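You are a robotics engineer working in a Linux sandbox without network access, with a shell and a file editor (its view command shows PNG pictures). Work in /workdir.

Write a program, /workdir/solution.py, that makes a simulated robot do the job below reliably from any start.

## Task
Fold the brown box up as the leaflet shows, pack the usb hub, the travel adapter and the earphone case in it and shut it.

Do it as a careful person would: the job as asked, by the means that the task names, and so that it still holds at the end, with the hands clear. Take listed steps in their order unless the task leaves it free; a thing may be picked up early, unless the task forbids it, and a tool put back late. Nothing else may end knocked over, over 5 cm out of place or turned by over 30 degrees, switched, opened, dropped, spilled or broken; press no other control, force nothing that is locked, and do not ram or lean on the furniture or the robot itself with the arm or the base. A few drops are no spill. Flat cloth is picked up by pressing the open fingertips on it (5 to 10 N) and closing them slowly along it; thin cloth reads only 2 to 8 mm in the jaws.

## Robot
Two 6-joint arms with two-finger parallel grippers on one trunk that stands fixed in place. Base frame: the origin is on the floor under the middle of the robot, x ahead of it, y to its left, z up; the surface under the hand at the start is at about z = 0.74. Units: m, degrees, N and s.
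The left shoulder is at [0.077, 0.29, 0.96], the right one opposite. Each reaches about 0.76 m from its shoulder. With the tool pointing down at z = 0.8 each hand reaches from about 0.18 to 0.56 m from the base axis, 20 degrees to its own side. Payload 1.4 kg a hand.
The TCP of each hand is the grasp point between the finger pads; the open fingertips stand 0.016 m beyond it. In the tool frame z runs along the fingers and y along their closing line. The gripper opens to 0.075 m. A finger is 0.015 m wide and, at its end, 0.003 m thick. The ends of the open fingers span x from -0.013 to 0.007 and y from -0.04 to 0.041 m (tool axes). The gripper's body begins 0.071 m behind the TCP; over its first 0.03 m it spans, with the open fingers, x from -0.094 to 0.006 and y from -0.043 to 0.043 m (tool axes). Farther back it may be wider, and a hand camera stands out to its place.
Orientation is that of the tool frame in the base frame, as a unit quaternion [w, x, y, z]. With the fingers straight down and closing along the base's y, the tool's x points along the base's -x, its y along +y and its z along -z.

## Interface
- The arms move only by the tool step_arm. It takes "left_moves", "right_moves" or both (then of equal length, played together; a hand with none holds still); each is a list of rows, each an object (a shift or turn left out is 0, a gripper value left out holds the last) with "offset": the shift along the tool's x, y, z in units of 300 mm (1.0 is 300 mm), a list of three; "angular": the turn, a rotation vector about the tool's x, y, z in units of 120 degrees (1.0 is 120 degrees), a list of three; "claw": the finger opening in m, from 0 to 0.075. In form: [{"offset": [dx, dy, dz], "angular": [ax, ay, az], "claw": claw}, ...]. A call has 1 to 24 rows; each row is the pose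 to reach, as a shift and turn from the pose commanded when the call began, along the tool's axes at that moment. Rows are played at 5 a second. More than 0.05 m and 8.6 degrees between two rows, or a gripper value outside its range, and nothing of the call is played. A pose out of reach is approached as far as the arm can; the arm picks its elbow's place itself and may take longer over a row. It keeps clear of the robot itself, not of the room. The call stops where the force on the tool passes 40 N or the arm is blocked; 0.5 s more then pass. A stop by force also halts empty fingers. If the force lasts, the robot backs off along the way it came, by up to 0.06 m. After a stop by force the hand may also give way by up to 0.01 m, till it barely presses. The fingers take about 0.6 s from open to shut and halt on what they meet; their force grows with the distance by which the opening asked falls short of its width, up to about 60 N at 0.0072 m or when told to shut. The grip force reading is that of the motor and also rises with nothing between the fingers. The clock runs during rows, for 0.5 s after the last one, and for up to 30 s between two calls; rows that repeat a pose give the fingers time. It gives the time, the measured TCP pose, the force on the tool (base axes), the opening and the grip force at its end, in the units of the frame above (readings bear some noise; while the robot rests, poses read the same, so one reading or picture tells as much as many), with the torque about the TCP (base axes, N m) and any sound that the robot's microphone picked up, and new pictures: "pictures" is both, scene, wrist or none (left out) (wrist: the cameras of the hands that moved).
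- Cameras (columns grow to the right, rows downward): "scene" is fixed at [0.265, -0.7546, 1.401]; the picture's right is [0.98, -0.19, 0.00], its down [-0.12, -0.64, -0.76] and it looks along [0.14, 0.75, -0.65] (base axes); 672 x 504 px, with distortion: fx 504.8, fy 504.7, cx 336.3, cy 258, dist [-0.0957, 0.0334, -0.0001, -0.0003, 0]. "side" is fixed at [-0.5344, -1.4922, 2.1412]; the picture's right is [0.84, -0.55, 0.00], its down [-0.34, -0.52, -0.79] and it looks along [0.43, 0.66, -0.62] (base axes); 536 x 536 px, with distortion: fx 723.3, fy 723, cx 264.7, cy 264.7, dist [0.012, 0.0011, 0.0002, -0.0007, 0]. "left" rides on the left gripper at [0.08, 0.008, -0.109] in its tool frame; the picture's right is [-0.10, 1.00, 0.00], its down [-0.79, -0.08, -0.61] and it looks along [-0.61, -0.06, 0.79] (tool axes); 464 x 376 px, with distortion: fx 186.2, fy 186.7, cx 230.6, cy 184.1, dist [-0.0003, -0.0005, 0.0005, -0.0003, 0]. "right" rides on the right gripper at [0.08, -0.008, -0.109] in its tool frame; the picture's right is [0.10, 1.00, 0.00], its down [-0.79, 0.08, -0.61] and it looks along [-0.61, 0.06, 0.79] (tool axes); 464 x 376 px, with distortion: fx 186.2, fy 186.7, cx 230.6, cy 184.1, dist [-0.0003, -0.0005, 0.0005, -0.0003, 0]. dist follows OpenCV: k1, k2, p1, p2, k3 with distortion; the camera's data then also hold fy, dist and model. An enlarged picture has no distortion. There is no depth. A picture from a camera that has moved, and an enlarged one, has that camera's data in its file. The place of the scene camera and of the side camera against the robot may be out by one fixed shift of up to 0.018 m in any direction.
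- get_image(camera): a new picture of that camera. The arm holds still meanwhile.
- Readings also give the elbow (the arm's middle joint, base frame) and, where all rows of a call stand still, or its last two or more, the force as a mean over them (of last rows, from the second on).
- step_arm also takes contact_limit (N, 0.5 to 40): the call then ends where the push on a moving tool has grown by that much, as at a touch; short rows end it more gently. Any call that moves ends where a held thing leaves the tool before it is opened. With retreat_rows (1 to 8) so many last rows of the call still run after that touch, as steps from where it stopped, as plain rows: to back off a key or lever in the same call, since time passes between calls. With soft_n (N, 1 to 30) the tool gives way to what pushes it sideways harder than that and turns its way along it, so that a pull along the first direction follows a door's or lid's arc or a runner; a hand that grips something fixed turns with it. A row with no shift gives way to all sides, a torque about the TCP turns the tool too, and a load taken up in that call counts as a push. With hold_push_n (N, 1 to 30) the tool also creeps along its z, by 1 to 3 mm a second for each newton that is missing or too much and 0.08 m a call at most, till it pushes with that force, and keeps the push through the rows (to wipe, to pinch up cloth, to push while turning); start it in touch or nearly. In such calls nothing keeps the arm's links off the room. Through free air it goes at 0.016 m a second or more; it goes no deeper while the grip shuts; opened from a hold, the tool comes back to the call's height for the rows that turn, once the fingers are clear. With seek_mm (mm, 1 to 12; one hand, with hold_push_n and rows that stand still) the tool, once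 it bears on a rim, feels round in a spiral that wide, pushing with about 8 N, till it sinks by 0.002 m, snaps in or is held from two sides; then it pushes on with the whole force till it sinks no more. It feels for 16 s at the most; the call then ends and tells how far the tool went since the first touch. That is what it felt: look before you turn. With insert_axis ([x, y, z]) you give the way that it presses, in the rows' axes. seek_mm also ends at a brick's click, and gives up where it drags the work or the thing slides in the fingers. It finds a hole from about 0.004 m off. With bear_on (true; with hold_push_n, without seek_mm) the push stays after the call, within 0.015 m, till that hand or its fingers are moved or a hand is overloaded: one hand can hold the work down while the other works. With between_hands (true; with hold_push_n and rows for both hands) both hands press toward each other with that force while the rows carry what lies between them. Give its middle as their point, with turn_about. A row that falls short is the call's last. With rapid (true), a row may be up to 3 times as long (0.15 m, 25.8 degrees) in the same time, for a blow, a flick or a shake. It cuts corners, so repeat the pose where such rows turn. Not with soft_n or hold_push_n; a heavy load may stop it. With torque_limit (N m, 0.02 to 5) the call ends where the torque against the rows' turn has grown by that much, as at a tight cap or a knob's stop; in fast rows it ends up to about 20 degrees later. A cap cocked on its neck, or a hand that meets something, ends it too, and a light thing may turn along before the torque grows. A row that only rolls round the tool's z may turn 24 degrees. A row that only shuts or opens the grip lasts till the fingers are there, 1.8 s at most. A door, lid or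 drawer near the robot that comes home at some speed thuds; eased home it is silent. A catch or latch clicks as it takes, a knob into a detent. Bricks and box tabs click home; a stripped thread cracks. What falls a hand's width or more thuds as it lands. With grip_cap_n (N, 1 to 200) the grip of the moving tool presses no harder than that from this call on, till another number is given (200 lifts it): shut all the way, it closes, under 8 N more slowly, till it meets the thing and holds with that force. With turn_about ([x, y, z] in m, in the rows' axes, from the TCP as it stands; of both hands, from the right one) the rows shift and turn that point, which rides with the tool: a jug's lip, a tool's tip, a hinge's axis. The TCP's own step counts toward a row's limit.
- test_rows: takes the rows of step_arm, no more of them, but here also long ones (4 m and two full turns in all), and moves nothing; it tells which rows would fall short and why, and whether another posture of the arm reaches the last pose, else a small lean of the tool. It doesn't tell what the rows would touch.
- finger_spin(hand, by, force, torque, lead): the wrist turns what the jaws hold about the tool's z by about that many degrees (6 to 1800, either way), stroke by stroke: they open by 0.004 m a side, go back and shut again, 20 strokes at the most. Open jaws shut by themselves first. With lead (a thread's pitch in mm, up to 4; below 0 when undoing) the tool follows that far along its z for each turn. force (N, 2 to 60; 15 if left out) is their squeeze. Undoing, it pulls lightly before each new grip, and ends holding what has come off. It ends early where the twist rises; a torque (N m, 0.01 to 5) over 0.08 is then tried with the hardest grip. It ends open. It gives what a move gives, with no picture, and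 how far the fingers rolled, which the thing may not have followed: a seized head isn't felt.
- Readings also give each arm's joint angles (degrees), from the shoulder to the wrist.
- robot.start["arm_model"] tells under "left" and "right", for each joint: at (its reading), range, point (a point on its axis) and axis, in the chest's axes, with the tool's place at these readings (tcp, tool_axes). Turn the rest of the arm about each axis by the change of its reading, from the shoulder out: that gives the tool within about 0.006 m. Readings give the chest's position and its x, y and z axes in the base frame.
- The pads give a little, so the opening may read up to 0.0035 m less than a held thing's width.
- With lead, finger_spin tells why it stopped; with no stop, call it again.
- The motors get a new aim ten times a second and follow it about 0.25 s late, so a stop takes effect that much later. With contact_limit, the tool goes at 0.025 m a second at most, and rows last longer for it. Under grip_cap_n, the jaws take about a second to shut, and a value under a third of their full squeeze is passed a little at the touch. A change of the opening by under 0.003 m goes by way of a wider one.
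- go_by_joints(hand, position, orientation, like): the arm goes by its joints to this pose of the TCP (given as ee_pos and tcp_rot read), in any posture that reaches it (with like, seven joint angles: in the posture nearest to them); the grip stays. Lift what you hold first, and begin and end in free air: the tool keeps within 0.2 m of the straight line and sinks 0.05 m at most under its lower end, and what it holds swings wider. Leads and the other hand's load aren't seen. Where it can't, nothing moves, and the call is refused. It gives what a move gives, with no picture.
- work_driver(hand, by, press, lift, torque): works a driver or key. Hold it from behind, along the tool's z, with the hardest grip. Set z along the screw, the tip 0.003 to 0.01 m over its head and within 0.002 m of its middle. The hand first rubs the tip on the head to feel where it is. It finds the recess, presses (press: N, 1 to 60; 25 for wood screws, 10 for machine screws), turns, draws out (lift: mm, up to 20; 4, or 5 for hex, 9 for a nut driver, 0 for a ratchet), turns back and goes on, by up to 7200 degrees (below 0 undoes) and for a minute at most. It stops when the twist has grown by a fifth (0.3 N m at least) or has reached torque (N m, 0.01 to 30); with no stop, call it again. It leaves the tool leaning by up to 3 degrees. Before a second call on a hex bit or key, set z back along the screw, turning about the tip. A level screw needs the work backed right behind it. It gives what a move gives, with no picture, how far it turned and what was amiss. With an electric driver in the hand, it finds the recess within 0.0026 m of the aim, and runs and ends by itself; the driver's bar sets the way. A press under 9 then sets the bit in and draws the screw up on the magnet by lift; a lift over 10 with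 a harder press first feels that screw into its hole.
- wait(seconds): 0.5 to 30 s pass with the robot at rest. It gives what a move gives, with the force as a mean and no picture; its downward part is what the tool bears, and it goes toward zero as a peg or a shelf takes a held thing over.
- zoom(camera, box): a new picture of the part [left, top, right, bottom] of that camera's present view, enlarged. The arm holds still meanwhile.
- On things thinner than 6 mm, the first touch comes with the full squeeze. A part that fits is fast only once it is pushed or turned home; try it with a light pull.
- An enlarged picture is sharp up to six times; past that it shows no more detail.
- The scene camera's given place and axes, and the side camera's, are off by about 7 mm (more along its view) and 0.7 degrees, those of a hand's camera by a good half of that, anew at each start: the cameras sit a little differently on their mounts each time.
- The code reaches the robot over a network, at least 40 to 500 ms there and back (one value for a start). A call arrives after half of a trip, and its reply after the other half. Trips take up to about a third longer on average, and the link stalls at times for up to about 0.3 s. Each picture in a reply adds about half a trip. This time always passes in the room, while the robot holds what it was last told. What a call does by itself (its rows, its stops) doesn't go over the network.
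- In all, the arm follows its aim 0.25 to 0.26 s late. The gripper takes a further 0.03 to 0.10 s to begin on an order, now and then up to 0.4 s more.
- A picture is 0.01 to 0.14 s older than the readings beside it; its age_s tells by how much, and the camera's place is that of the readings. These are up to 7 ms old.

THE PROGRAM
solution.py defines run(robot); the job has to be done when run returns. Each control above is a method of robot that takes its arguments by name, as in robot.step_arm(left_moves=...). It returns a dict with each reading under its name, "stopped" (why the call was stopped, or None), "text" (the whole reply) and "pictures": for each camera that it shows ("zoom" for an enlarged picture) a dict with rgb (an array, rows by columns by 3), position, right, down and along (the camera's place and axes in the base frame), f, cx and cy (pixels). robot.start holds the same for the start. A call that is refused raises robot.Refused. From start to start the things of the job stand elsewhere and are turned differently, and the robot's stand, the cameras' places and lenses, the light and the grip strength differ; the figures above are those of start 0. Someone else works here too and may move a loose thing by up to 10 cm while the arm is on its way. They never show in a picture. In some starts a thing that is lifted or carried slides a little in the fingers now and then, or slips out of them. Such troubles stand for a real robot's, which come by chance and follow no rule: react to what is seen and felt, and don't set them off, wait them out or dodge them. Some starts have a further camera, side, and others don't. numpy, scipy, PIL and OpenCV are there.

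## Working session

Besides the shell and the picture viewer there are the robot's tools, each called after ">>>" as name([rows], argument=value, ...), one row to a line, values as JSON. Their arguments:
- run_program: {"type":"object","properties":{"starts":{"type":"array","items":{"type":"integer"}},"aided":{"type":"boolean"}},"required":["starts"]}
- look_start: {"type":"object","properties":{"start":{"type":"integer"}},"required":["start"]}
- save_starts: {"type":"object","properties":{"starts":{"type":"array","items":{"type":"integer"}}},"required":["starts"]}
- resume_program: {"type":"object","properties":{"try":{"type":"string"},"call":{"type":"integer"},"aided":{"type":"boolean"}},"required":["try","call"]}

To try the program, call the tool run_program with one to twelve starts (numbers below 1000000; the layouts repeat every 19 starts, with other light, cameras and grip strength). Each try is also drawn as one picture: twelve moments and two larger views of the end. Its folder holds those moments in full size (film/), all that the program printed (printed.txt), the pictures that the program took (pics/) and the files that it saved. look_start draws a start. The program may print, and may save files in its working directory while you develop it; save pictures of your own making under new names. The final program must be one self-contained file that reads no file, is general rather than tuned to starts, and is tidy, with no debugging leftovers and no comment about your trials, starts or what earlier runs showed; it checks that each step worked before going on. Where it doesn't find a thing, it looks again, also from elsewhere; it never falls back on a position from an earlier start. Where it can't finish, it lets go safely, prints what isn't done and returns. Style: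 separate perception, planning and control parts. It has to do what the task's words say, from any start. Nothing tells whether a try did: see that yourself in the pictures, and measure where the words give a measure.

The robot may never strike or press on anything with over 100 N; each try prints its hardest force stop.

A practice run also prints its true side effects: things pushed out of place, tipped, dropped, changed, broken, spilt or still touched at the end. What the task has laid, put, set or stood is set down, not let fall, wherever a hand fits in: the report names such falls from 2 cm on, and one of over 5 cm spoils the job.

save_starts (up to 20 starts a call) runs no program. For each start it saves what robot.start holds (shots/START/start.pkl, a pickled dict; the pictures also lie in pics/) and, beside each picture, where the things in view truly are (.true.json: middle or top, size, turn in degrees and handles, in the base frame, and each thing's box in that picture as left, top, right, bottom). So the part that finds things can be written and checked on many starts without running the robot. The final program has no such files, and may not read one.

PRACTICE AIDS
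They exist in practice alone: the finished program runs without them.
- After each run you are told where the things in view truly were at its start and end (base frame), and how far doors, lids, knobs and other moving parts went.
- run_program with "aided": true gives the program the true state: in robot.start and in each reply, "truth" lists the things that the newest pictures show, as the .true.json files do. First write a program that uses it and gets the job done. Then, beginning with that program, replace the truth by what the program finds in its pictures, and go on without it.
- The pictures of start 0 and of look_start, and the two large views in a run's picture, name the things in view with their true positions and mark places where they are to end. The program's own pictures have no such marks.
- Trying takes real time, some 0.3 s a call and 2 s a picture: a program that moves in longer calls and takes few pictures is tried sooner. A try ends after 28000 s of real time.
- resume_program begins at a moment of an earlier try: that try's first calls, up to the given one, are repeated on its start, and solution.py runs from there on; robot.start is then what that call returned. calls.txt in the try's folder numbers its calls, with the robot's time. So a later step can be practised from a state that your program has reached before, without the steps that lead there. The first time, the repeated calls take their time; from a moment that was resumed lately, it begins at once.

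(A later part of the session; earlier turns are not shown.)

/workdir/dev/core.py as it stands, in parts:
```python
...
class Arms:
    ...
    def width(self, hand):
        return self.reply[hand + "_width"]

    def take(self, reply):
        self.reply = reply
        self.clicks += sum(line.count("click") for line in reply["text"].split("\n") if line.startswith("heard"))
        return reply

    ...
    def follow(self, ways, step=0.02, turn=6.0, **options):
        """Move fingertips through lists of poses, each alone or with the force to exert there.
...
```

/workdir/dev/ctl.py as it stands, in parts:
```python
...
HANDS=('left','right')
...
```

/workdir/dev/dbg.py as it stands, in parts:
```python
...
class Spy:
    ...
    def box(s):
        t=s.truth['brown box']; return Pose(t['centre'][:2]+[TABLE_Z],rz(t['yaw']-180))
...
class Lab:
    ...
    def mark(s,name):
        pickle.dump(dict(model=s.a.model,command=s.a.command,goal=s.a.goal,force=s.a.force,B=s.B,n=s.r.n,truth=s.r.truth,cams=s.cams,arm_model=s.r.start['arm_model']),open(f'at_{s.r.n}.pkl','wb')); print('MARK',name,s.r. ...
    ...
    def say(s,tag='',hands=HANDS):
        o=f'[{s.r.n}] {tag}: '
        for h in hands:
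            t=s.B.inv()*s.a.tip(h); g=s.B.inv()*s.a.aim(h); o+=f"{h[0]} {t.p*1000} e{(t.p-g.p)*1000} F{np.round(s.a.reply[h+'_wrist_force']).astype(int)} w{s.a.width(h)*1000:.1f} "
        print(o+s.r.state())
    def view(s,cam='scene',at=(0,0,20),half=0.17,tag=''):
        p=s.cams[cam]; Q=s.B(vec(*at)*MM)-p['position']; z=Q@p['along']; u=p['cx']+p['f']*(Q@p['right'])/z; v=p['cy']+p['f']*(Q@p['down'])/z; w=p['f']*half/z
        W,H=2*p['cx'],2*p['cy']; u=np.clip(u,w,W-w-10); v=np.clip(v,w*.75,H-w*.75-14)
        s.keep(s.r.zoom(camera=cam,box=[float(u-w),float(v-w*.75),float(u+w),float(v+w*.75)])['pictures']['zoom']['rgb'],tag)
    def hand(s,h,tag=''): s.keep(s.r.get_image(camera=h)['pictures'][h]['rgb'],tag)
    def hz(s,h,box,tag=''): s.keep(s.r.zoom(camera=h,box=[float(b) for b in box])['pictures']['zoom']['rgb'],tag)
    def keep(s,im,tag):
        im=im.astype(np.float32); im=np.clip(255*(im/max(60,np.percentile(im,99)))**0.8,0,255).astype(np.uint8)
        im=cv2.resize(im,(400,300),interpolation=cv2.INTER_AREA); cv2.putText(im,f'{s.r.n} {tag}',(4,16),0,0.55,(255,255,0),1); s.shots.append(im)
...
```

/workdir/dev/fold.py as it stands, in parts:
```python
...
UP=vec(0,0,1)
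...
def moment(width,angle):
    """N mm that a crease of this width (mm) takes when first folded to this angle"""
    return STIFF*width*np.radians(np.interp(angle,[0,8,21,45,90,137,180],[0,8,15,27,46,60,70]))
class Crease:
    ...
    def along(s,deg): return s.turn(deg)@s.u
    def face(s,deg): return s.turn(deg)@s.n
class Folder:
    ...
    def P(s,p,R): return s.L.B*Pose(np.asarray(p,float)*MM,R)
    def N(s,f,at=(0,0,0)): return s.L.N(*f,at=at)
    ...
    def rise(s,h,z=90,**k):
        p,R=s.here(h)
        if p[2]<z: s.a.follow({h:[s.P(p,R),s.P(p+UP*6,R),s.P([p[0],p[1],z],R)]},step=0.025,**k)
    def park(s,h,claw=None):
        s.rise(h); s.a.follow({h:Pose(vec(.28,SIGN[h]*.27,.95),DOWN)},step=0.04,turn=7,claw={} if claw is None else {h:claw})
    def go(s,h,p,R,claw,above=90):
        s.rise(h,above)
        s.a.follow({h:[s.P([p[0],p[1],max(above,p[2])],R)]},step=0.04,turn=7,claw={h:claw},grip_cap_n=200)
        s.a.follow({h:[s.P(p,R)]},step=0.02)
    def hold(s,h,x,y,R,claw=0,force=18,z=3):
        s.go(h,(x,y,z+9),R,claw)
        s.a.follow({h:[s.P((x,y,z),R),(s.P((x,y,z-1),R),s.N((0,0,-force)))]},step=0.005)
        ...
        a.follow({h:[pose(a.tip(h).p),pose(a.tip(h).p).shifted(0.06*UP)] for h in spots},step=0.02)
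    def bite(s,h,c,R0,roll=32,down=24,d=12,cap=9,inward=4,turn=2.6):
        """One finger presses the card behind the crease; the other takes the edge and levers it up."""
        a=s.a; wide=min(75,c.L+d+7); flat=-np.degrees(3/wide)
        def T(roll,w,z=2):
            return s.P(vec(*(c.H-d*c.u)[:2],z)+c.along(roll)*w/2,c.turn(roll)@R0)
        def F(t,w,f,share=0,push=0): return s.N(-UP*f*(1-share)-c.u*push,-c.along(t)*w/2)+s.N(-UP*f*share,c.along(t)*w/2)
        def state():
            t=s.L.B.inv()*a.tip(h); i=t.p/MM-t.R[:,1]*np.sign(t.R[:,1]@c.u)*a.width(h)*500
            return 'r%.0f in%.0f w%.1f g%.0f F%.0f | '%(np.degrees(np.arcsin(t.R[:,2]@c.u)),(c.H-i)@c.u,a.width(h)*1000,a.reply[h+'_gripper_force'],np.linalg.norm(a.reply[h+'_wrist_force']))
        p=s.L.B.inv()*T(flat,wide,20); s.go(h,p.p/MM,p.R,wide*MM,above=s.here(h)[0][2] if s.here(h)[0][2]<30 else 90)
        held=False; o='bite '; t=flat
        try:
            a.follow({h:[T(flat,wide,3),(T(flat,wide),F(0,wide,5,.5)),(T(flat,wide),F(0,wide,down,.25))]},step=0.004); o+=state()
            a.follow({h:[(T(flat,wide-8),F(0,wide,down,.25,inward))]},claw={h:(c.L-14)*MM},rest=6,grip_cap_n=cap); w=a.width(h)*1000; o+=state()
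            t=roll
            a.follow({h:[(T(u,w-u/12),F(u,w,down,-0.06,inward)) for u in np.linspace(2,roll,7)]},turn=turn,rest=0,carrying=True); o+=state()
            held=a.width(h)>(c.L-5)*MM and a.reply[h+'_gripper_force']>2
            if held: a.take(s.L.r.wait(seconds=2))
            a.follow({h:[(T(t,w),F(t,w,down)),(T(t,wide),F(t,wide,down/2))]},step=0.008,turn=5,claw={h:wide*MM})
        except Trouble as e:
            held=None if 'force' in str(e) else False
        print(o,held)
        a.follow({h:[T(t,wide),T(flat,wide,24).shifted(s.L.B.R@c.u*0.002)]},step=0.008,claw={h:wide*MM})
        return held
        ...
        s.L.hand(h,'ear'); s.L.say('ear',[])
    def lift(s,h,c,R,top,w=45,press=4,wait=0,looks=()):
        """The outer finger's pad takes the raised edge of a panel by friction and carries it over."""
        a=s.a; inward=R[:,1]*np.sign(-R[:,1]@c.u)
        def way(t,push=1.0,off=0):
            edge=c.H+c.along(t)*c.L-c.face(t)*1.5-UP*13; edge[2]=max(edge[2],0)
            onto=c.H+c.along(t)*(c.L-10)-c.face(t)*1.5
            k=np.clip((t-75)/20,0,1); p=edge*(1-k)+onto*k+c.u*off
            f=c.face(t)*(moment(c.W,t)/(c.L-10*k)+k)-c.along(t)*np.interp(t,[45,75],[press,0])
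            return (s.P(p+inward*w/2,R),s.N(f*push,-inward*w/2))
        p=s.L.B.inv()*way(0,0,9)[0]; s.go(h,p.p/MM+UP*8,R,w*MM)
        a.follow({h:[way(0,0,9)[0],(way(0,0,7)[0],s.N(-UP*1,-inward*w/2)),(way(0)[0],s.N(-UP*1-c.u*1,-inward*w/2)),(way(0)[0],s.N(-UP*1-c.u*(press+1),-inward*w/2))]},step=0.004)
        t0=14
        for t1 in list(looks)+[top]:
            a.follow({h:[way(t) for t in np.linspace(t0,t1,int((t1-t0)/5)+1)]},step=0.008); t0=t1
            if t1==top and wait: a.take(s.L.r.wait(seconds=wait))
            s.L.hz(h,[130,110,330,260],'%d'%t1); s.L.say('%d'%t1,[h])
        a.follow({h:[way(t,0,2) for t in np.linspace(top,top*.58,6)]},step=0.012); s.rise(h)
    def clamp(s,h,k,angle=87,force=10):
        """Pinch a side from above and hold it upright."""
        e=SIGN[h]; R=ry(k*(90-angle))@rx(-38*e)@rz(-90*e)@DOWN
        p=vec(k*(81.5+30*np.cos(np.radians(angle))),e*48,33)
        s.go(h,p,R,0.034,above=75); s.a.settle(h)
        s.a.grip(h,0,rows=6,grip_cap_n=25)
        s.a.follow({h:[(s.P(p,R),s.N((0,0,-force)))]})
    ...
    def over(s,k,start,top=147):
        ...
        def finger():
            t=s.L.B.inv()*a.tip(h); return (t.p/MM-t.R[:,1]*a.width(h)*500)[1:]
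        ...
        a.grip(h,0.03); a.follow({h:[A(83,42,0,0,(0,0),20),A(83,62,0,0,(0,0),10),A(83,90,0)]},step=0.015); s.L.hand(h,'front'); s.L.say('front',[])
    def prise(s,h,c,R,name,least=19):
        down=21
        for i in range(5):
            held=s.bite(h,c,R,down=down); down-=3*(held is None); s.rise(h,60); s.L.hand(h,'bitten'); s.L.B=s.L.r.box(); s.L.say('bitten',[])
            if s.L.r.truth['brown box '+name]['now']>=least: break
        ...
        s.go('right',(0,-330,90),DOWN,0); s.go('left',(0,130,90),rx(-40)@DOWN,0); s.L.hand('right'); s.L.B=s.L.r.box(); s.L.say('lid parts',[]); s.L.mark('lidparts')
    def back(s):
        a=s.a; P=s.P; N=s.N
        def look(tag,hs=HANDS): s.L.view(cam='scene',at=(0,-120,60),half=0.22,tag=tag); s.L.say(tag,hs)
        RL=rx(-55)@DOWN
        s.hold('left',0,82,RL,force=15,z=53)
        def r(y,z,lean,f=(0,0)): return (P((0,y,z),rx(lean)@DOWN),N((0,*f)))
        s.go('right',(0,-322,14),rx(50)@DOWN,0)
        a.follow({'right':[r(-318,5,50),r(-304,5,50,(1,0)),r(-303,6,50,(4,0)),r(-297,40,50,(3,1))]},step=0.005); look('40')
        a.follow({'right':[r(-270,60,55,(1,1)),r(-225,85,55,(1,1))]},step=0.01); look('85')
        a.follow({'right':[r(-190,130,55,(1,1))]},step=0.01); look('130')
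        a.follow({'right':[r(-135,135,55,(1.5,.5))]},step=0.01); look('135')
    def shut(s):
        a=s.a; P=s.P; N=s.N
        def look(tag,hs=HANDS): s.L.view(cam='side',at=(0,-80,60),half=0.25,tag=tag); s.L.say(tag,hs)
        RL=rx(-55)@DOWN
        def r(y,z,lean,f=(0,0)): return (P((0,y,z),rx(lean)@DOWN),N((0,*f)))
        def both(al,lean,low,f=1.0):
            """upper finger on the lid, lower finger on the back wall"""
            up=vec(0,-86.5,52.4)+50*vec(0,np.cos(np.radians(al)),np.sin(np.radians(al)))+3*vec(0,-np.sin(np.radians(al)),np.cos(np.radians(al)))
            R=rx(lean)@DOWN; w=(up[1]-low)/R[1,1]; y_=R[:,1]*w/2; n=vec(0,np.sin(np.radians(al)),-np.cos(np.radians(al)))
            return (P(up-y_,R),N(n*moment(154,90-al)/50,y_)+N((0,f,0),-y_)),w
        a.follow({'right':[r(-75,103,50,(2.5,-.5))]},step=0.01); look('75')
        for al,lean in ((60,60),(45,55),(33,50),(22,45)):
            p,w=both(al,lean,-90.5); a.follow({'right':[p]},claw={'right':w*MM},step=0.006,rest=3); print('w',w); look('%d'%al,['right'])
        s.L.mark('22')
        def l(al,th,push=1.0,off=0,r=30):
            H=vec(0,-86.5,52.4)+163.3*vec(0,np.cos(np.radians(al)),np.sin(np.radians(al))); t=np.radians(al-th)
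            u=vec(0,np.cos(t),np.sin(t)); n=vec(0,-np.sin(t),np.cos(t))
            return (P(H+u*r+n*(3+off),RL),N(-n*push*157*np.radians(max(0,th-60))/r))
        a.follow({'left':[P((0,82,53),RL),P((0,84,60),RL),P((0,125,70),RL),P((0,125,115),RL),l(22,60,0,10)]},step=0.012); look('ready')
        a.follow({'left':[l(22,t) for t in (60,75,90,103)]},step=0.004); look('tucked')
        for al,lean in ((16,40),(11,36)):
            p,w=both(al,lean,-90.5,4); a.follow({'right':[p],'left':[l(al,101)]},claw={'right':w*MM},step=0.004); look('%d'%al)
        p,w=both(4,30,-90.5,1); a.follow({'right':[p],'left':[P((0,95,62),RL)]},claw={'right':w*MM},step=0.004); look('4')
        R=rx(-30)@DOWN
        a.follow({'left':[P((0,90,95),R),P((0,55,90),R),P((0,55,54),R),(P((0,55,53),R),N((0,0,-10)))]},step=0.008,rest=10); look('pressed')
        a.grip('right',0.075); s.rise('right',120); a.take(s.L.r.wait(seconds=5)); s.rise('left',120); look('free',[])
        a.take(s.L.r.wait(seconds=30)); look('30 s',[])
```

>>> resume_program(try="065_start0", call=291, aided=true)

```text
start 0: the program ran to its end; ended at 1019 s after 159 calls; force stops 0; side effects: kit box lid is still touched; picture: runs/067_start0/film.png
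truly, at the start (base frame, m): brown box middle [0.357, -0.037, 0.741], turned 174.0 degrees; usb hub middle [0.577, 0.141, 0.749], turned -31.0 degrees; brown box inside top [0.357, -0.039, 0.743], turned 174.0 degrees; travel adapter middle [0.551, -0.027, 0.754], turned 99.0 degrees; earphone case middle [0.551, -0.166, 0.752], turned 84.0 degrees; brown box right front ear middle [0.262, 0.085, 0.741], turned to -0.0 degrees (shut 90.0, open 0.0); brown box back wall middle [0.346, -0.149, 0.741], turned to -0.0 degrees (shut 90.0, open 0.0); brown box inner wall middle [0.374, 0.131, 0.741], turned to -0.0 degrees (shut 90.0, open 0.0); brown box wall top middle [0.371, 0.103, 0.741], turned to -0.0 degrees (shut 90.0, open 0.0); brown box right back ear middle [0.239, -0.138, 0.741], turned to 0.0 degrees (shut 90.0, open 0.0); brown box front wall middle [0.368, 0.074, 0.741], turned to -0.0 degrees (shut 90.0, open 0.0); brown box lid middle [0.335, -0.256, 0.741], turned to 0.0 degrees (shut 90.0, open 0.0); brown box right lid wing middle [0.238, -0.249, 0.741], turned to 0.0 degrees (shut 90.0, open 0.0); brown box right side middle [0.25, -0.027, 0.741], turned to -0.0 degrees (shut 90.0, open 0.0); brown box left back ear middle [0.452, -0.159, 0.741], turned to 0.0 degrees (shut 90.0, open 0.0); brown box left lid wing middle [0.431, -0.269, 0.741], turned to 0.0 degrees (shut 90.0, open 0.0)
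truly, at the end (base frame, m): brown box middle [0.368, 0.069, 0.742], turned 174.0 degrees; usb hub middle [0.577, 0.141, 0.749], turned -31.0 degrees; brown box inside top [0.367, 0.067, 0.743], turned 174.0 degrees; travel adapter middle [0.551, -0.027, 0.754], turned 99.0 degrees; earphone case middle [0.553, -0.165, 0.752], turned 87.0 degrees; brown box lid middle [0.345, -0.149, 0.741], turned to 0.1 degrees (shut 90.0, open 0.0); brown box right lid wing middle [0.25, -0.143, 0.749], turned to 22.2 degrees (shut 90.0, open 0.0); brown box back wall middle [0.356, -0.043, 0.742], turned to -0.1 degrees (shut 90.0, open 0.0); brown box left lid wing middle [0.44, -0.163, 0.746], turned to 12.9 degrees (shut 90.0, open 0.0); brown box left back ear middle [0.412, -0.019, 0.768], turned to 91.6 degrees (shut 90.0, open 0.0); brown box right back ear middle [0.306, -0.007, 0.767], turned to 92.9 degrees (shut 90.0, open 0.0); brown box lid flap middle [0.334, -0.249, 0.75], turned to 24.3 degrees (shut 90.0, open 0.0); brown box left side middle [0.449, 0.06, 0.767], turned to 88.6 degrees (shut 90.0, open 0.0); brown box right side middle [0.286, 0.077, 0.767], turned to 89.6 degrees (shut 90.0, open 0.0); brown box inner wall middle [0.376, 0.148, 0.769], turned to 101.7 degrees (shut 90.0, open 0.0); brown box wall top middle [0.376, 0.152, 0.793], turned to 77.3 degrees (shut 90.0, open 0.0)
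truly, parts that move: brown box right front ear turns from 90 (shut) to 0 (open) degrees: -0 at the start, -0 to -0 on the way, -0 at the end; brown box back wall turns from 90 (shut) to 0 (open) degrees: -0 at the start, -0.2 to 0.1 on the way, -0.1 at the end; brown box inner wall turns from 90 (shut) to 0 (open) degrees: -0 at the start, -0 to 101.7 on the way, 101.7 at the end; brown box wall top turns from 90 (shut) to 0 (open) degrees: -0 at the start, -0 to 77.7 on the way, 77.3 at the end; brown box right back ear turns from 90 (shut) to 0 (open) degrees: 0 at the start, 0 to 158 on the way, 92.9 at the end; brown box front wall turns from 90 (shut) to 0 (open) degrees: -0 at the start, -0 to 89.6 on the way, 89.6 at the end; brown box lid turns from 90 (shut) to 0 (open) degrees: 0 at the start, -0.1 to 0.2 on the way, 0.1 at the end; brown box right lid wing turns from 90 (shut) to 0 (open) degrees: 0 at the start, 0 to 47 on the way, 22.2 at the end
Rs=90 Ls=89 Rbe=94 Lbe=92 Rw=1
[346] ear: box [0.408, 0.063, 0.742] -2 tilt 0 Rs=90 Ls=89 Rbe=94 Lbe=92 Rw=1
MARK ears 346
bite r-2 in4 w60.7 g0 F24 | r-2 in6 w46.2 g12 F19 | r33 in5 w29.8 g0 F18 |  False
[357] bitten: box [0.408, 0.064, 0.742] -2 tilt 0 Rs=90 Rbe=94 Lbe=92 Rw=7
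bite r-2 in7 w60.9 g0 F23 | r-2 in7 w47.0 g8 F21 | r33 in6 w42.4 g7 F21 |  True
[368] bitten: box [0.407, 0.065, 0.742] -2 tilt 0 Rs=90 Rbe=94 Lbe=92 Rw=22
bite r-3 in14 w60.1 g0 F24 | r-3 in13 w55.4 g6 F18 | r28 in19 w25.6 g0 F16 |  False
[378] bitten: box [0.399, 0.065, 0.741] -3 tilt 0 Ls=89 Rbe=93 Lbe=92 Rw=22 Lw=0 flap=1
bite r-3 in14 w60.3 g0 F24 | r-3 in13 w55.6 g9 F19 | r28 in18 w26.7 g0 F16 |  False
[388] bitten: box [0.392, 0.065, 0.742] -3 tilt 0 Ls=89 Rbe=93 Lbe=92 Rw=22 Lw=4 flap=1
bite r-3 in14 w60.3 g0 F22 | r-3 in10 w50.4 g9 F19 | r28 in19 w26.9 g0 F17 |  False
[398] bitten: box [0.383, 0.066, 0.742] -4 tilt 0 Ls=89 Rbe=93 Lbe=92 Rw=22 Lw=4 flap=1
bite r-3 in15 w60.5 g0 F23 | r-2 in11 w53.1 g9 F18 | r29 in17 w26.0 g0 F17 |  False
[408] bitten: box [0.377, 0.068, 0.742] -5 tilt 0 Ls=89 Rbe=93 Lbe=92 Rw=22 Lw=5 flap=1
bite r-3 in15 w60.7 g0 F24 | r-2 in11 w53.1 g9 F20 | r29 in18 w26.9 g0 F16 |  False
[418] bitten: box [0.367, 0.07, 0.742] -6 tilt 0 Ls=89 Rbe=93 Lbe=92 Rw=22 Lw=13 flap=1
bite r-2 in10 w58.8 g0 F24 | r-3 in10 w50.2 g12 F23 | r31 in7 w28.1 g0 F19 |  False
[428] bitten: box [0.368, 0.071, 0.741] -6 tilt 0 Rbe=93 Lbe=92 Rw=22 Lw=13 flap=8
bite r-3 in11 w59.2 g0 F24 | r-2 in9 w50.0 g12 F21 | r33 in8 w45.1 g6 F21 |  True
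[439] bitten: box [0.368, 0.069, 0.742] -6 tilt 0 Rbe=93 Lbe=92 Rw=22 Lw=13 flap=24
MARK bitten 445
  MSG 448 right hand out of reach, approached as far as the arm can: row 5 (row 5: the arm would meet the robot's body; short by 0.017 m and 2.0 degrees)
^^^^^^^^^^^^^
  File "/workdir/dev/core.py", line 328, in follow
    self.play({h: p[1:] for h, p in paths.items()}, forces, **options)
    ~~~~~~~~~^^^^^^^^^^^^^^^^^^^^^^^^^^^^^^^^^^^^^^^^^^^^^^^^^^^^^^^^^
  File "/workdir/dev/core.py", line 303, in play
    self.send([{h: c[min(i, len(c) - 1)] for h, c in todo.items()}
    ~~~~~~~~~^^^^^^^^^^^^^^^^^^^^^^^^^^^^^^^^^^^^^^^^^^^^^^^^^^^^^
               for i in range(max(map(len, todo.values())) + rest)], **options)
               ^^^^^^^^^^^^^^^^^^^^^^^^^^^^^^^^^^^^^^^^^^^^^^^^^^^^^^^^^^^^^^^^
  File "/workdir/dev/core.py", line 295, in send
    raise Trouble(reply["stopped"] or "a pose is out of reach")
core.Trouble: a pose is out of reach
```

```bash
cd /workdir/dev; python - <<'E'
s=open('fold.py').read()
s=s.replace("'r%.0f in%.0f w%.1f g%.0f F%.0f | '%(","'r%.1f in%.0f w%.1f g%.0f F%.0f,%.0f | '%(").replace("np.linalg.norm(a.reply[h+'_wrist_force']))\n","(s.L.B.R@c.u)@a.reply[h+'_wrist_force'],a.reply[h+'_wrist_force'][2])\n")
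s=s.replace("def prise(s,h,c,R,name,least=19):","def prise(s,h,c,R,name,least=19,**k):").replace("held=s.bite(h,c,R,down=down);","held=s.bite(h,c,R,down=down,**k);")
open('fold.py','w').write(s)
E
cat > exp.py <<'E'
from fold import *
@guarded
def run(robot,keep):
    L=Lab(robot,resume='/workdir/runs/067_start0/at_346.pkl'); keep.append(L); a=L.a; F=Folder(L); L.B=L.r.box(); L.r.quiet=('Rfe','Lfe','fw','top','in','Rs','Ls','Rbe','Lbe')
    flap=Crease((0,-300.7,1.5),(0,-1,0),40.3,143)
    wing={k:Crease((k*77.2,-250,1.5),(k,0,0),41.6,147) for k in (-1,1)}
    F.park('left')
    F.prise('right',wing[1],rz(90)@DOWN,'left lid wing',inward=-1,cap=7)
    F.prise('right',wing[-1],rz(90)@DOWN,'right lid wing',inward=4,cap=6)
    F.prise('right',flap,DOWN,'lid flap',inward=2,cap=6)
    F.go('right',(0,-300,70),DOWN,0.045)
    F.hold('left',0,-190,rx(-42)@DOWN,force=20); L.mark('bitten'); L.shots=[]
    for k in wing:
        wing[k].H[1]=-262
        F.lift('right',wing[k],ry(k*8)@rx(30)@rz(90)@DOWN,143,wait=6); L.hand('right'); L.say('wing',[])
    F.lift('right',flap,rx(10)@DOWN,107,wait=5); L.hand('right'); L.say('flap',[])
    F.go('right',(0,-330,90),DOWN,0); F.go('left',(0,130,90),rx(-40)@DOWN,0); L.hand('right'); L.B=L.r.box(); L.r.quiet=L.r.quiet[:-2]; L.say('lid parts',[]); L.mark('lidparts')
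    F.back()
E
```

```text
(no output)
```

>>> resume_program(try="067_start0", call=346, aided=true)

```text
start 0: the program ran to its end; ended at 1195 s after 185 calls; force stops 1, the hardest at 40 N; side effects: kit box roll is still touched; kit box lid is still touched; picture: runs/068_start0/film.png
truly, at the start (base frame, m): brown box middle [0.357, -0.037, 0.741], turned 174.0 degrees; usb hub middle [0.577, 0.141, 0.749], turned -31.0 degrees; brown box inside top [0.357, -0.039, 0.743], turned 174.0 degrees; travel adapter middle [0.551, -0.027, 0.754], turned 99.0 degrees; earphone case middle [0.551, -0.166, 0.752], turned 84.0 degrees; brown box right front ear middle [0.262, 0.085, 0.741], turned to -0.0 degrees (shut 90.0, open 0.0); brown box back wall middle [0.346, -0.149, 0.741], turned to -0.0 degrees (shut 90.0, open 0.0); brown box inner wall middle [0.374, 0.131, 0.741], turned to -0.0 degrees (shut 90.0, open 0.0); brown box wall top middle [0.371, 0.103, 0.741], turned to -0.0 degrees (shut 90.0, open 0.0); brown box right back ear middle [0.239, -0.138, 0.741], turned to 0.0 degrees (shut 90.0, open 0.0); brown box front wall middle [0.368, 0.074, 0.741], turned to -0.0 degrees (shut 90.0, open 0.0); brown box lid middle [0.335, -0.256, 0.741], turned to 0.0 degrees (shut 90.0, open 0.0); brown box right lid wing middle [0.238, -0.249, 0.741], turned to 0.0 degrees (shut 90.0, open 0.0); brown box right side middle [0.25, -0.027, 0.741], turned to -0.0 degrees (shut 90.0, open 0.0); brown box left back ear middle [0.452, -0.159, 0.741], turned to 0.0 degrees (shut 90.0, open 0.0); brown box left lid wing middle [0.431, -0.269, 0.741], turned to 0.0 degrees (shut 90.0, open 0.0)
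truly, at the end (base frame, m): brown box middle [0.4, 0.06, 0.741], turned 176.0 degrees; usb hub middle [0.577, 0.141, 0.749], turned -31.0 degrees; brown box inside top [0.4, 0.058, 0.743], turned 176.0 degrees; travel adapter middle [0.551, -0.027, 0.754], turned 99.0 degrees; earphone case middle [0.554, -0.165, 0.752], turned 88.0 degrees; brown box wall top middle [0.406, 0.142, 0.793], turned to 77.6 degrees (shut 90.0, open 0.0); brown box front wall middle [0.406, 0.146, 0.767], turned to 90.6 degrees (shut 90.0, open 0.0); brown box inner wall middle [0.406, 0.139, 0.769], turned to 101.5 degrees (shut 90.0, open 0.0); brown box lid flap middle [0.392, -0.064, 0.925], turned to 64.2 degrees (shut 90.0, open 0.0); brown box lid middle [0.391, -0.079, 0.834], turned to 75.9 degrees (shut 90.0, open 0.0); brown box right front ear middle [0.354, 0.146, 0.767], turned to 90.8 degrees (shut 90.0, open 0.0); brown box right lid wing middle [0.302, -0.058, 0.837], turned to 50.2 degrees (shut 90.0, open 0.0); brown box left lid wing middle [0.475, -0.067, 0.838], turned to 71.4 degrees (shut 90.0, open 0.0); brown box right side middle [0.319, 0.066, 0.767], turned to 89.5 degrees (shut 90.0, open 0.0); brown box left side middle [0.482, 0.054, 0.767], turned to 88.7 degrees (shut 90.0, open 0.0); brown box back wall middle [0.393, -0.051, 0.747], turned to 11.8 degrees (shut 90.0, open 0.0)
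truly, parts that move: brown box right front ear turns from 90 (shut) to 0 (open) degrees: -0 at the start, -0 to 90.8 on the way, 90.8 at the end; brown box back wall turns from 90 (shut) to 0 (open) degrees: -0 at the start, -0.2 to 11.8 on the way, 11.8 at the end; brown box inner wall turns from 90 (shut) to 0 (open) degrees: -0 at the start, -0 to 101.9 on the way, 101.5 at the end; brown box wall top turns from 90 (shut) to 0 (open) degrees: -0 at the start, -0 to 77.7 on the way, 77.6 at the end; brown box right back ear turns from 90 (shut) to 0 (open) degrees: 0 at the start, 0 to 158 on the way, 92.7 at the end; brown box front wall turns from 90 (shut) to 0 (open) degrees: -0 at the start, -0 to 90.6 on the way, 90.6 at the end; brown box lid turns from 90 (shut) to 0 (open) degrees: 0 at the start, -0.1 to 75.9 on the way, 75.9 at the end; brown box right lid wing turns from 90 (shut) to 0 (open) degrees: 0 at the start, 0 to 87.7 on the way, 50.2 at the end
|  False
[411] bitten: box [0.396, 0.066, 0.742] -6 tilt 0 Rw=6 Lw=23 flap=1
bite r-2.1 in7 w60.5 g0 F0,24 | r-1.9 in8 w47.7 g10 F6,23 | r33.3 in6 w43.3 g4 F7,19 |  True
[422] bitten: box [0.395, 0.067, 0.742] -6 tilt 0 Rw=21 Lw=23 flap=1
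bite r-2.6 in10 w60.1 g0 F-2,24 | r-2.6 in8 w49.6 g5 F5,21 | r31.4 in6 w25.8 g0 F3,17 |  False
[432] bitten: box [0.396, 0.063, 0.742] -6 tilt 0 Rw=21 Lw=23 flap=1
bite r-2.6 in11 w58.8 g0 F-1,24 | r-2.8 in10 w50.4 g6 F5,22 | r31.2 in8 w25.2 g0 F1,18 |  False
[442] bitten: box [0.396, 0.06, 0.741] -6 tilt 0 Rw=21 Lw=23 flap=2
bite r-2.8 in10 w59.0 g0 F-3,24 | r-2.8 in9 w51.0 g7 F7,22 | r31.3 in5 w24.8 g0 F2,17 |  False
[452] bitten: box [0.396, 0.056, 0.742] -6 tilt 0 Rw=21 Lw=23 flap=4
bite r-2.7 in11 w59.6 g0 F-2,24 | r-2.3 in6 w47.0 g19 F5,20 | r33.4 in3 w41.4 g4 F4,19 |  True
[463] bitten: box [0.396, 0.055, 0.742] -6 tilt 0 Rw=21 Lw=23 flap=19
bite r-2.7 in11 w59.2 g0 F-1,22 | r-2.2 in4 w42.8 g15 F5,20 | r33.9 in1 w37.6 g3 F5,20 |  True
[474] bitten: box [0.396, 0.054, 0.741] -6 tilt 0 Rw=21 Lw=23 flap=29
MARK bitten 480
[488] 143: r [ -50.8 -262.9   17.3] e[-20.2  -0.9  -7.5] F[-8  2  4] w45.1 box [0.396, 0.053, 0.742] -5 tilt 0 Rw=88 Lw=23 flap=29
[491] wing: box [0.396, 0.053, 0.742] -5 tilt 0 Rw=50 Lw=23 flap=29
[498] 143: r [  -4.1 -265.6   18.1] e[-34.7  -3.6  -6.8] F[ 0 -1  0] w44.5 box [0.396, 0.052, 0.742] -5 tilt 0 Rw=50 Lw=79 flap=29
[501] wing: box [0.396, 0.052, 0.742] -5 tilt 0 Rw=50 Lw=71 flap=29
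[508] 107: r [   3.  -266.8   32.4] e[ 3.   4.3 -2.5] F[-3 -4  0] w44.9 box [0.396, 0.052, 0.742] -5 tilt 0 Rw=50 Lw=71 flap=112
[511] flap: box [0.396, 0.052, 0.742] -5 tilt 0 Rw=50 Lw=71 flap=64
[518] lid parts: box [0.396, 0.052, 0.742] -5 tilt 0 Rw=50 Lw=71 flap=64
MARK lidparts 518
[525] 40: l [-1.4 81.7 52.6] e[-1.4 -0.3  0.6] F[ 0  3 17] w0.0 r [  -2.6 -293.9   43.6] e[-2.6  3.1  3.6] F[ 1 -3 -1] w0.0 box [0.396, 0.051, 0.741] -5 tilt 0 lid=7 Rw=50 Lw=71 flap=65
[527] 85: l [ 0.  86.9 53.3] e[0.  4.9 1.3] F[ 0  4 19] w0.0 r [   6.8 -231.   120.7] e[ 6.8 -6.  35.7] F[ -1 -12  12] w0.0 box [0.4, 0.06, 0.741] -4 tilt 0 lid=52 Rw=50 Lw=71 flap=64
[529] 130: l [-0.  86.8 53.4] e[-0.   4.8  1.4] F[ 0  6 19] w0.0 r [   1.4 -188.   134.6] e[1.4 2.  4.6] F[-1 -2 -1] w0.0 box [0.4, 0.06, 0.741] -4 tilt 0 lid=58 Rw=50 Lw=71 flap=64
[531] 135: l [-0.  86.7 53.4] e[-0.   4.7  1.4] F[ 0  4 19] w0.0 r [  -3.1 -133.2  136.9] e[-3.1  1.8  1.9] F[ 3 -2  0] w0.0 box [0.4, 0.06, 0.741] -4 tilt 0 lid=76 Rw=50 Lw=71 flap=64
```

```bash
cd /workdir; head -16 runs/068_start0/printed.txt | cut -c1-200
```

```text
bite r-3.0 in15 w60.5 g0 F-2,21 | r-1.7 in11 w56.5 g10 F5,18 | r29.7 in12 w29.2 g0 F1,15 |  False
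[357] bitten: box [0.407, 0.062, 0.741] -2 tilt 0 Rw=1 Lw=1
bite r-2.6 in13 w60.1 g0 F-2,23 | r-1.1 in10 w56.3 g10 F2,18 | r30.1 in10 w28.3 g0 F2,14 |  False
[367] bitten: box [0.405, 0.061, 0.742] -2 tilt 0 Rw=1 Lw=7
bite r-3.0 in14 w59.8 g0 F-3,24 | r-1.9 in9 w53.1 g10 F2,17 | r31.7 in10 w42.0 g4 F6,12 |  True
[378] bitten: box [0.401, 0.063, 0.742] -4 tilt 0 Rw=1 Lw=17
  MSG 386 stopped in row 2 (right hand): the force on the tool passed its limit at 40 N (the readings are from after the stop); the commanded pose is now the measured one
bite r-3.2 in14 w60.5 g0 F-2,22 | r-1.6 in8 w53.1 g9 F2,17 | r31.3 in8 w38.2 g22 F3,16 |  None
[391] bitten: box [0.398, 0.065, 0.742] -5 tilt 0 Rw=1 Lw=24 flap=1
bite r-2.2 in8 w60.9 g0 F3,25 | r-2.3 in9 w52.3 g10 F7,19 | r30.7 in8 w25.8 g0 F4,18 |  False
[401] bitten: box [0.397, 0.066, 0.742] -6 tilt 0 Rw=4 Lw=24 flap=1
bite r-2.0 in6 w60.9 g0 F0,24 | r-2.1 in7 w47.0 g5 F5,19 | r31.8 in5 w26.5 g0 F6,18 |  False
[411] bitten: box [0.396, 0.066, 0.742] -6 tilt 0 Rw=6 Lw=23 flap=1
bite r-2.1 in7 w60.5 g0 F0,24 | r-1.9 in8 w47.7 g10 F6,23 | r33.3 in6 w43.3 g4 F7,19 |  True
[422] bitten: box [0.395, 0.067, 0.742] -6 tilt 0 Rw=21 Lw=23 flap=1
bite r-2.6 in10 w60.1 g0 F-2,24 | r-2.6 in8 w49.6 g5 F5,21 | r31.4 in6 w25.8 g0 F3,17 |  False
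```

View /workdir/pics/last.png

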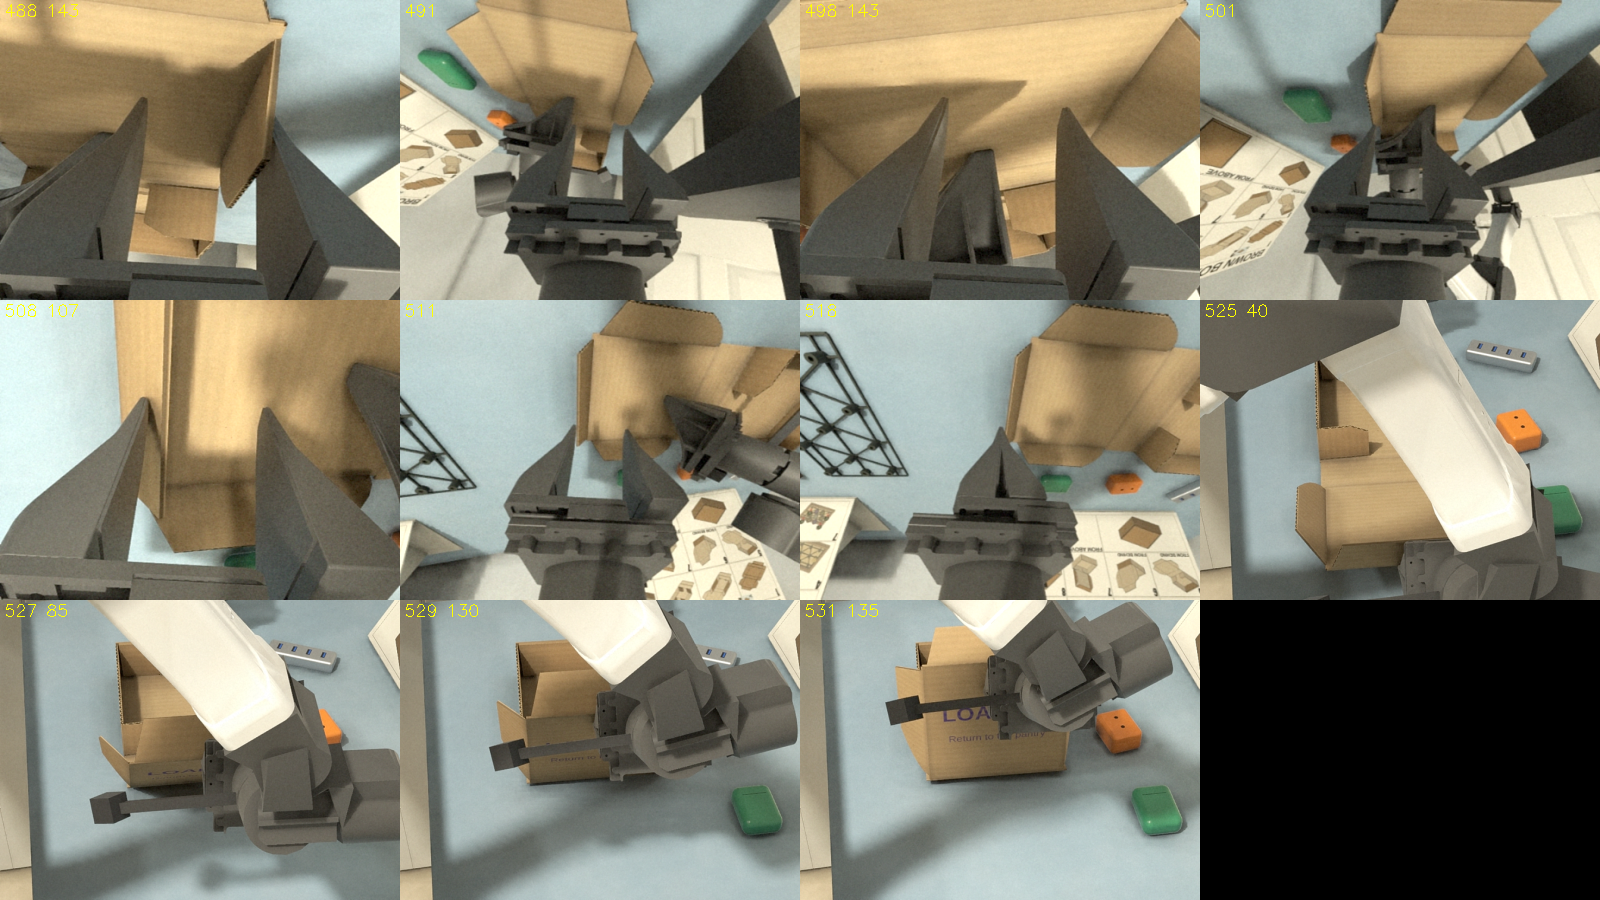

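```bash
cd /workdir/dev; grep -n "HALF" -A12 vis.py | head -30; python - <<'E'
s=open('fold.py').read()
s=s.replace("def bite(s,h,c,R0,roll=32,down=24,d=12,cap=9,inward=4,turn=2.6):","def bite(s,h,c,R0,roll=32,down=24,d=13,cap=13,inward=3,turn=2.6):")
old=s[s.index("    def lift("):s.index("    def clamp(")]
s=s.replace(old,'''    def finger(s,h,toward=None):
        """Where the tip of the finger on that side of the jaws is (mm, box frame)."""
        t=s.L.B.inv()*s.a.tip(h); y=t.R[:,1]
        return t.p/MM+(0 if toward is None else y*np.sign(y@toward)*s.a.width(h)*500)
    def lift(s,h,c,R,top,w=45,press=4,wait=0,most=8):
        """The outer finger's pad takes the raised edge of a panel by friction and carries it over."""
        a=s.a; inward=R[:,1]*np.sign(-R[:,1]@c.u); r=c.L-11
        def at(p,f): return (s.P(p+inward*w/2,R),s.N(f,-inward*w/2))
        def edge(t):
            p=c.H+c.along(t)*c.L-c.face(t)*1.5-UP*13; p[2]=max(p[2],0); return p
        def onto(t): return c.H+c.along(t)*r-c.face(t)*(1.5+np.interp(t,[90,180],[0,2]))
        s.go(h,edge(0)+c.u*9+inward*w/2+UP*8,R,w*MM)
        a.follow({h:[at(edge(0)+c.u*9,0*UP),at(edge(0)+c.u*7,-UP),at(edge(0),-UP-c.u),at(edge(0),-UP-c.u*(press+1))]},step=0.004)
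        a.follow({h:[at(edge(t),c.face(t)*moment(c.W,t)/c.L-c.along(t)*np.interp(t,[45,75],[press,0])) for t in np.linspace(14,75,13)]},step=0.008,rest=0)
        bias=np.zeros(3); t=90; o=''
        for _ in range(14):
            f=c.face(t)*moment(c.W,t)/r
            a.follow({h:[at(onto(t),f+bias)]},step=0.005,rest=1)
            p=s.finger(h,c.u); e=p-onto(t); phi=t+np.degrees(np.arctan2(e@c.face(t),r+e@c.along(t)))
            o+='%.0f:%.0f r%.0f b%.0f,%.0f | '%(t,phi,r+e@c.along(t),bias@c.face(t),bias@c.along(t))
            if phi>top-2.5: break
            bias-=0.15*e; bias*=min(1,most/np.linalg.norm(bias)); t=min(top,max(t,phi+16))
        print(o); a.take(s.L.r.wait(seconds=wait))
        s.L.hz(h,[130,110,330,260],'%d'%top); s.L.say('%d'%top,[h])
        a.follow({h:[at(onto(top),f*.7)]+[at(onto(t)+c.u*2,0*UP) for t in np.linspace(top-20,top*.58,5)]},step=0.012); s.rise(h)
''')
old=s[s.index("    def back(s):"):s.index("    def shut(s):")]
s=s.replace(old,'''    def back(s):
        a=s.a; P=s.P; N=s.N
        def look(tag,hs=HANDS,cam='side'): s.L.view(cam=cam,at=(0,-80,60),half=0.22,tag=tag); s.L.say(tag,hs)
        RL=rx(-55)@DOWN
        s.hold('left',0,82,RL,force=15,z=53)
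        R=rx(50)@DOWN
        def r(p,f=0*UP): return (P(p,R),N(f))
        lid=Crease((0,-137.4,1.5),(0,-1,0),163.3,154); wall=Crease((0,-86.5,1.5),(0,-1,0),51,163)
        def on(c,t,push,off=0): return r(c.H+c.along(t)*(c.L+2+off)+c.face(t)*1.5,(c.face(t)*moment(c.W,t)/c.L-c.along(t)*push)*(off==0))
        s.go('right',(0,-325,14),R,0)
        a.follow({'right':[on(lid,0,0,16),on(lid,0,1),on(lid,0,4)]+[on(lid,t,3.5) for t in (5,10,15)]},step=0.005); look('15')
        a.follow({'right':[on(lid,t,3) for t in np.linspace(25,115,10)]},step=0.015); a.take(s.L.r.wait(seconds=4)); look('115')
        a.follow({'right':[on(lid,t,2) for t in np.linspace(105,70,4)]+[on(lid,65,0,25),r((0,-270,150)),r((0,-260,60)),r((0,-200,12))]},step=0.02); look('set')
        a.follow({'right':[on(wall,0,0,16),on(wall,0,1),on(wall,0,6)]},step=0.005); look('0'); s.L.mark('corner')
        for t0,t1 in ((3,20),(25,45),(50,70),(75,90)):
            a.follow({'right':[on(wall,t,np.interp(t,[15,45,90],[6,4,2])) for t in np.linspace(t0,t1,4)]},step=0.004); look('%d'%t1)
''')
open('fold.py','w').write(s)
E
cat > exp.py <<'E'
from fold import *
@guarded
def run(robot,keep):
    L=Lab(robot,resume='/workdir/runs/068_start0/at_480.pkl'); keep.append(L); a=L.a; F=Folder(L); L.B=L.r.box(); L.r.quiet=('Rfe','Lfe','fw','top','in','Rs','Ls','Rbe','Lbe')
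    flap=Crease((0,-300.7,1.5),(0,-1,0),40.3,143)
    wing={k:Crease((k*77.2,-260,1.5),(k,0,0),41.6,147) for k in (-1,1)}
    for k in wing:
        F.lift('right',wing[k],ry(k*8)@rx(30)@rz(90)@DOWN,150,wait=6); L.hand('right'); L.say('wing',[])
    L.mark('wings')
    F.lift('right',flap,rx(10)@DOWN,165,wait=6); L.hand('right'); L.say('flap',[])
    F.go('right',(0,-330,90),DOWN,0); F.go('left',(0,130,90),rx(-40)@DOWN,0); L.hand('right'); L.B=L.r.box(); L.r.quiet=L.r.quiet[:-2]; L.say('lid parts',[]); L.mark('lidparts')
    F.back()
E
```

```text
3:HALF=[(0,192.3),(27.3,192.3),(29,195.2),(60,195.2),(61.5,192.3),(75.3,192.3),(78.5,138),(82.3,137.6),(82.3,88),(84.3,88),(84.3,142.2),(120,142.2),(129.7,122.4),(129.7,83.3),(131.5,83.3),(131.5,-83.3),(129.7,-83.3),(129.7,-120.5),(119.7,-140.6),(84,-140.6),(84,-83.3),(81,-83.3),(81,-137.4),(77.2,-137.4),(77.2,-143),(84.6,-144.6),(94.1,-150.7),(103.4,-160.9),(111.6,-174.4),(118.8,-189.8),(118.8,-275.6),(77.3,-290.7),(77.2,-298.6),(71.5,-299),(60,-340.8),(0,-340.8)]
4:OUT=A(HALF+[(-x,y) for x,y in HALF[::-1]][1:])/1000
5-def samples(step=0.004):
6-    P=[];N=[];E=[]
7-    for k,(a,b) in enumerate(zip(OUT[:-1],OUT[1:])):
8-        L=np.linalg.norm(b-a)
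9-        if L<0.009: continue
10-        m=(a+b)/2
11-        if 0.08<abs(m[0])<0.086 and abs(a[0]-b[0])<0.001: continue
12-        d=(b-a)/L; n=max(1,int((L-0.004)/step))
13-        for i in range(n):
14-            P.append(a+d*(0.002+(L-0.004)*(i+.5)/n)); N.append([-d[1],d[0]]); E.append(k)
15-    P=A(P);N=A(N)
16-    return np.c_[P,np.full(len(P),0.003)],np.c_[N,np.zeros(len(N))],A(E)
```

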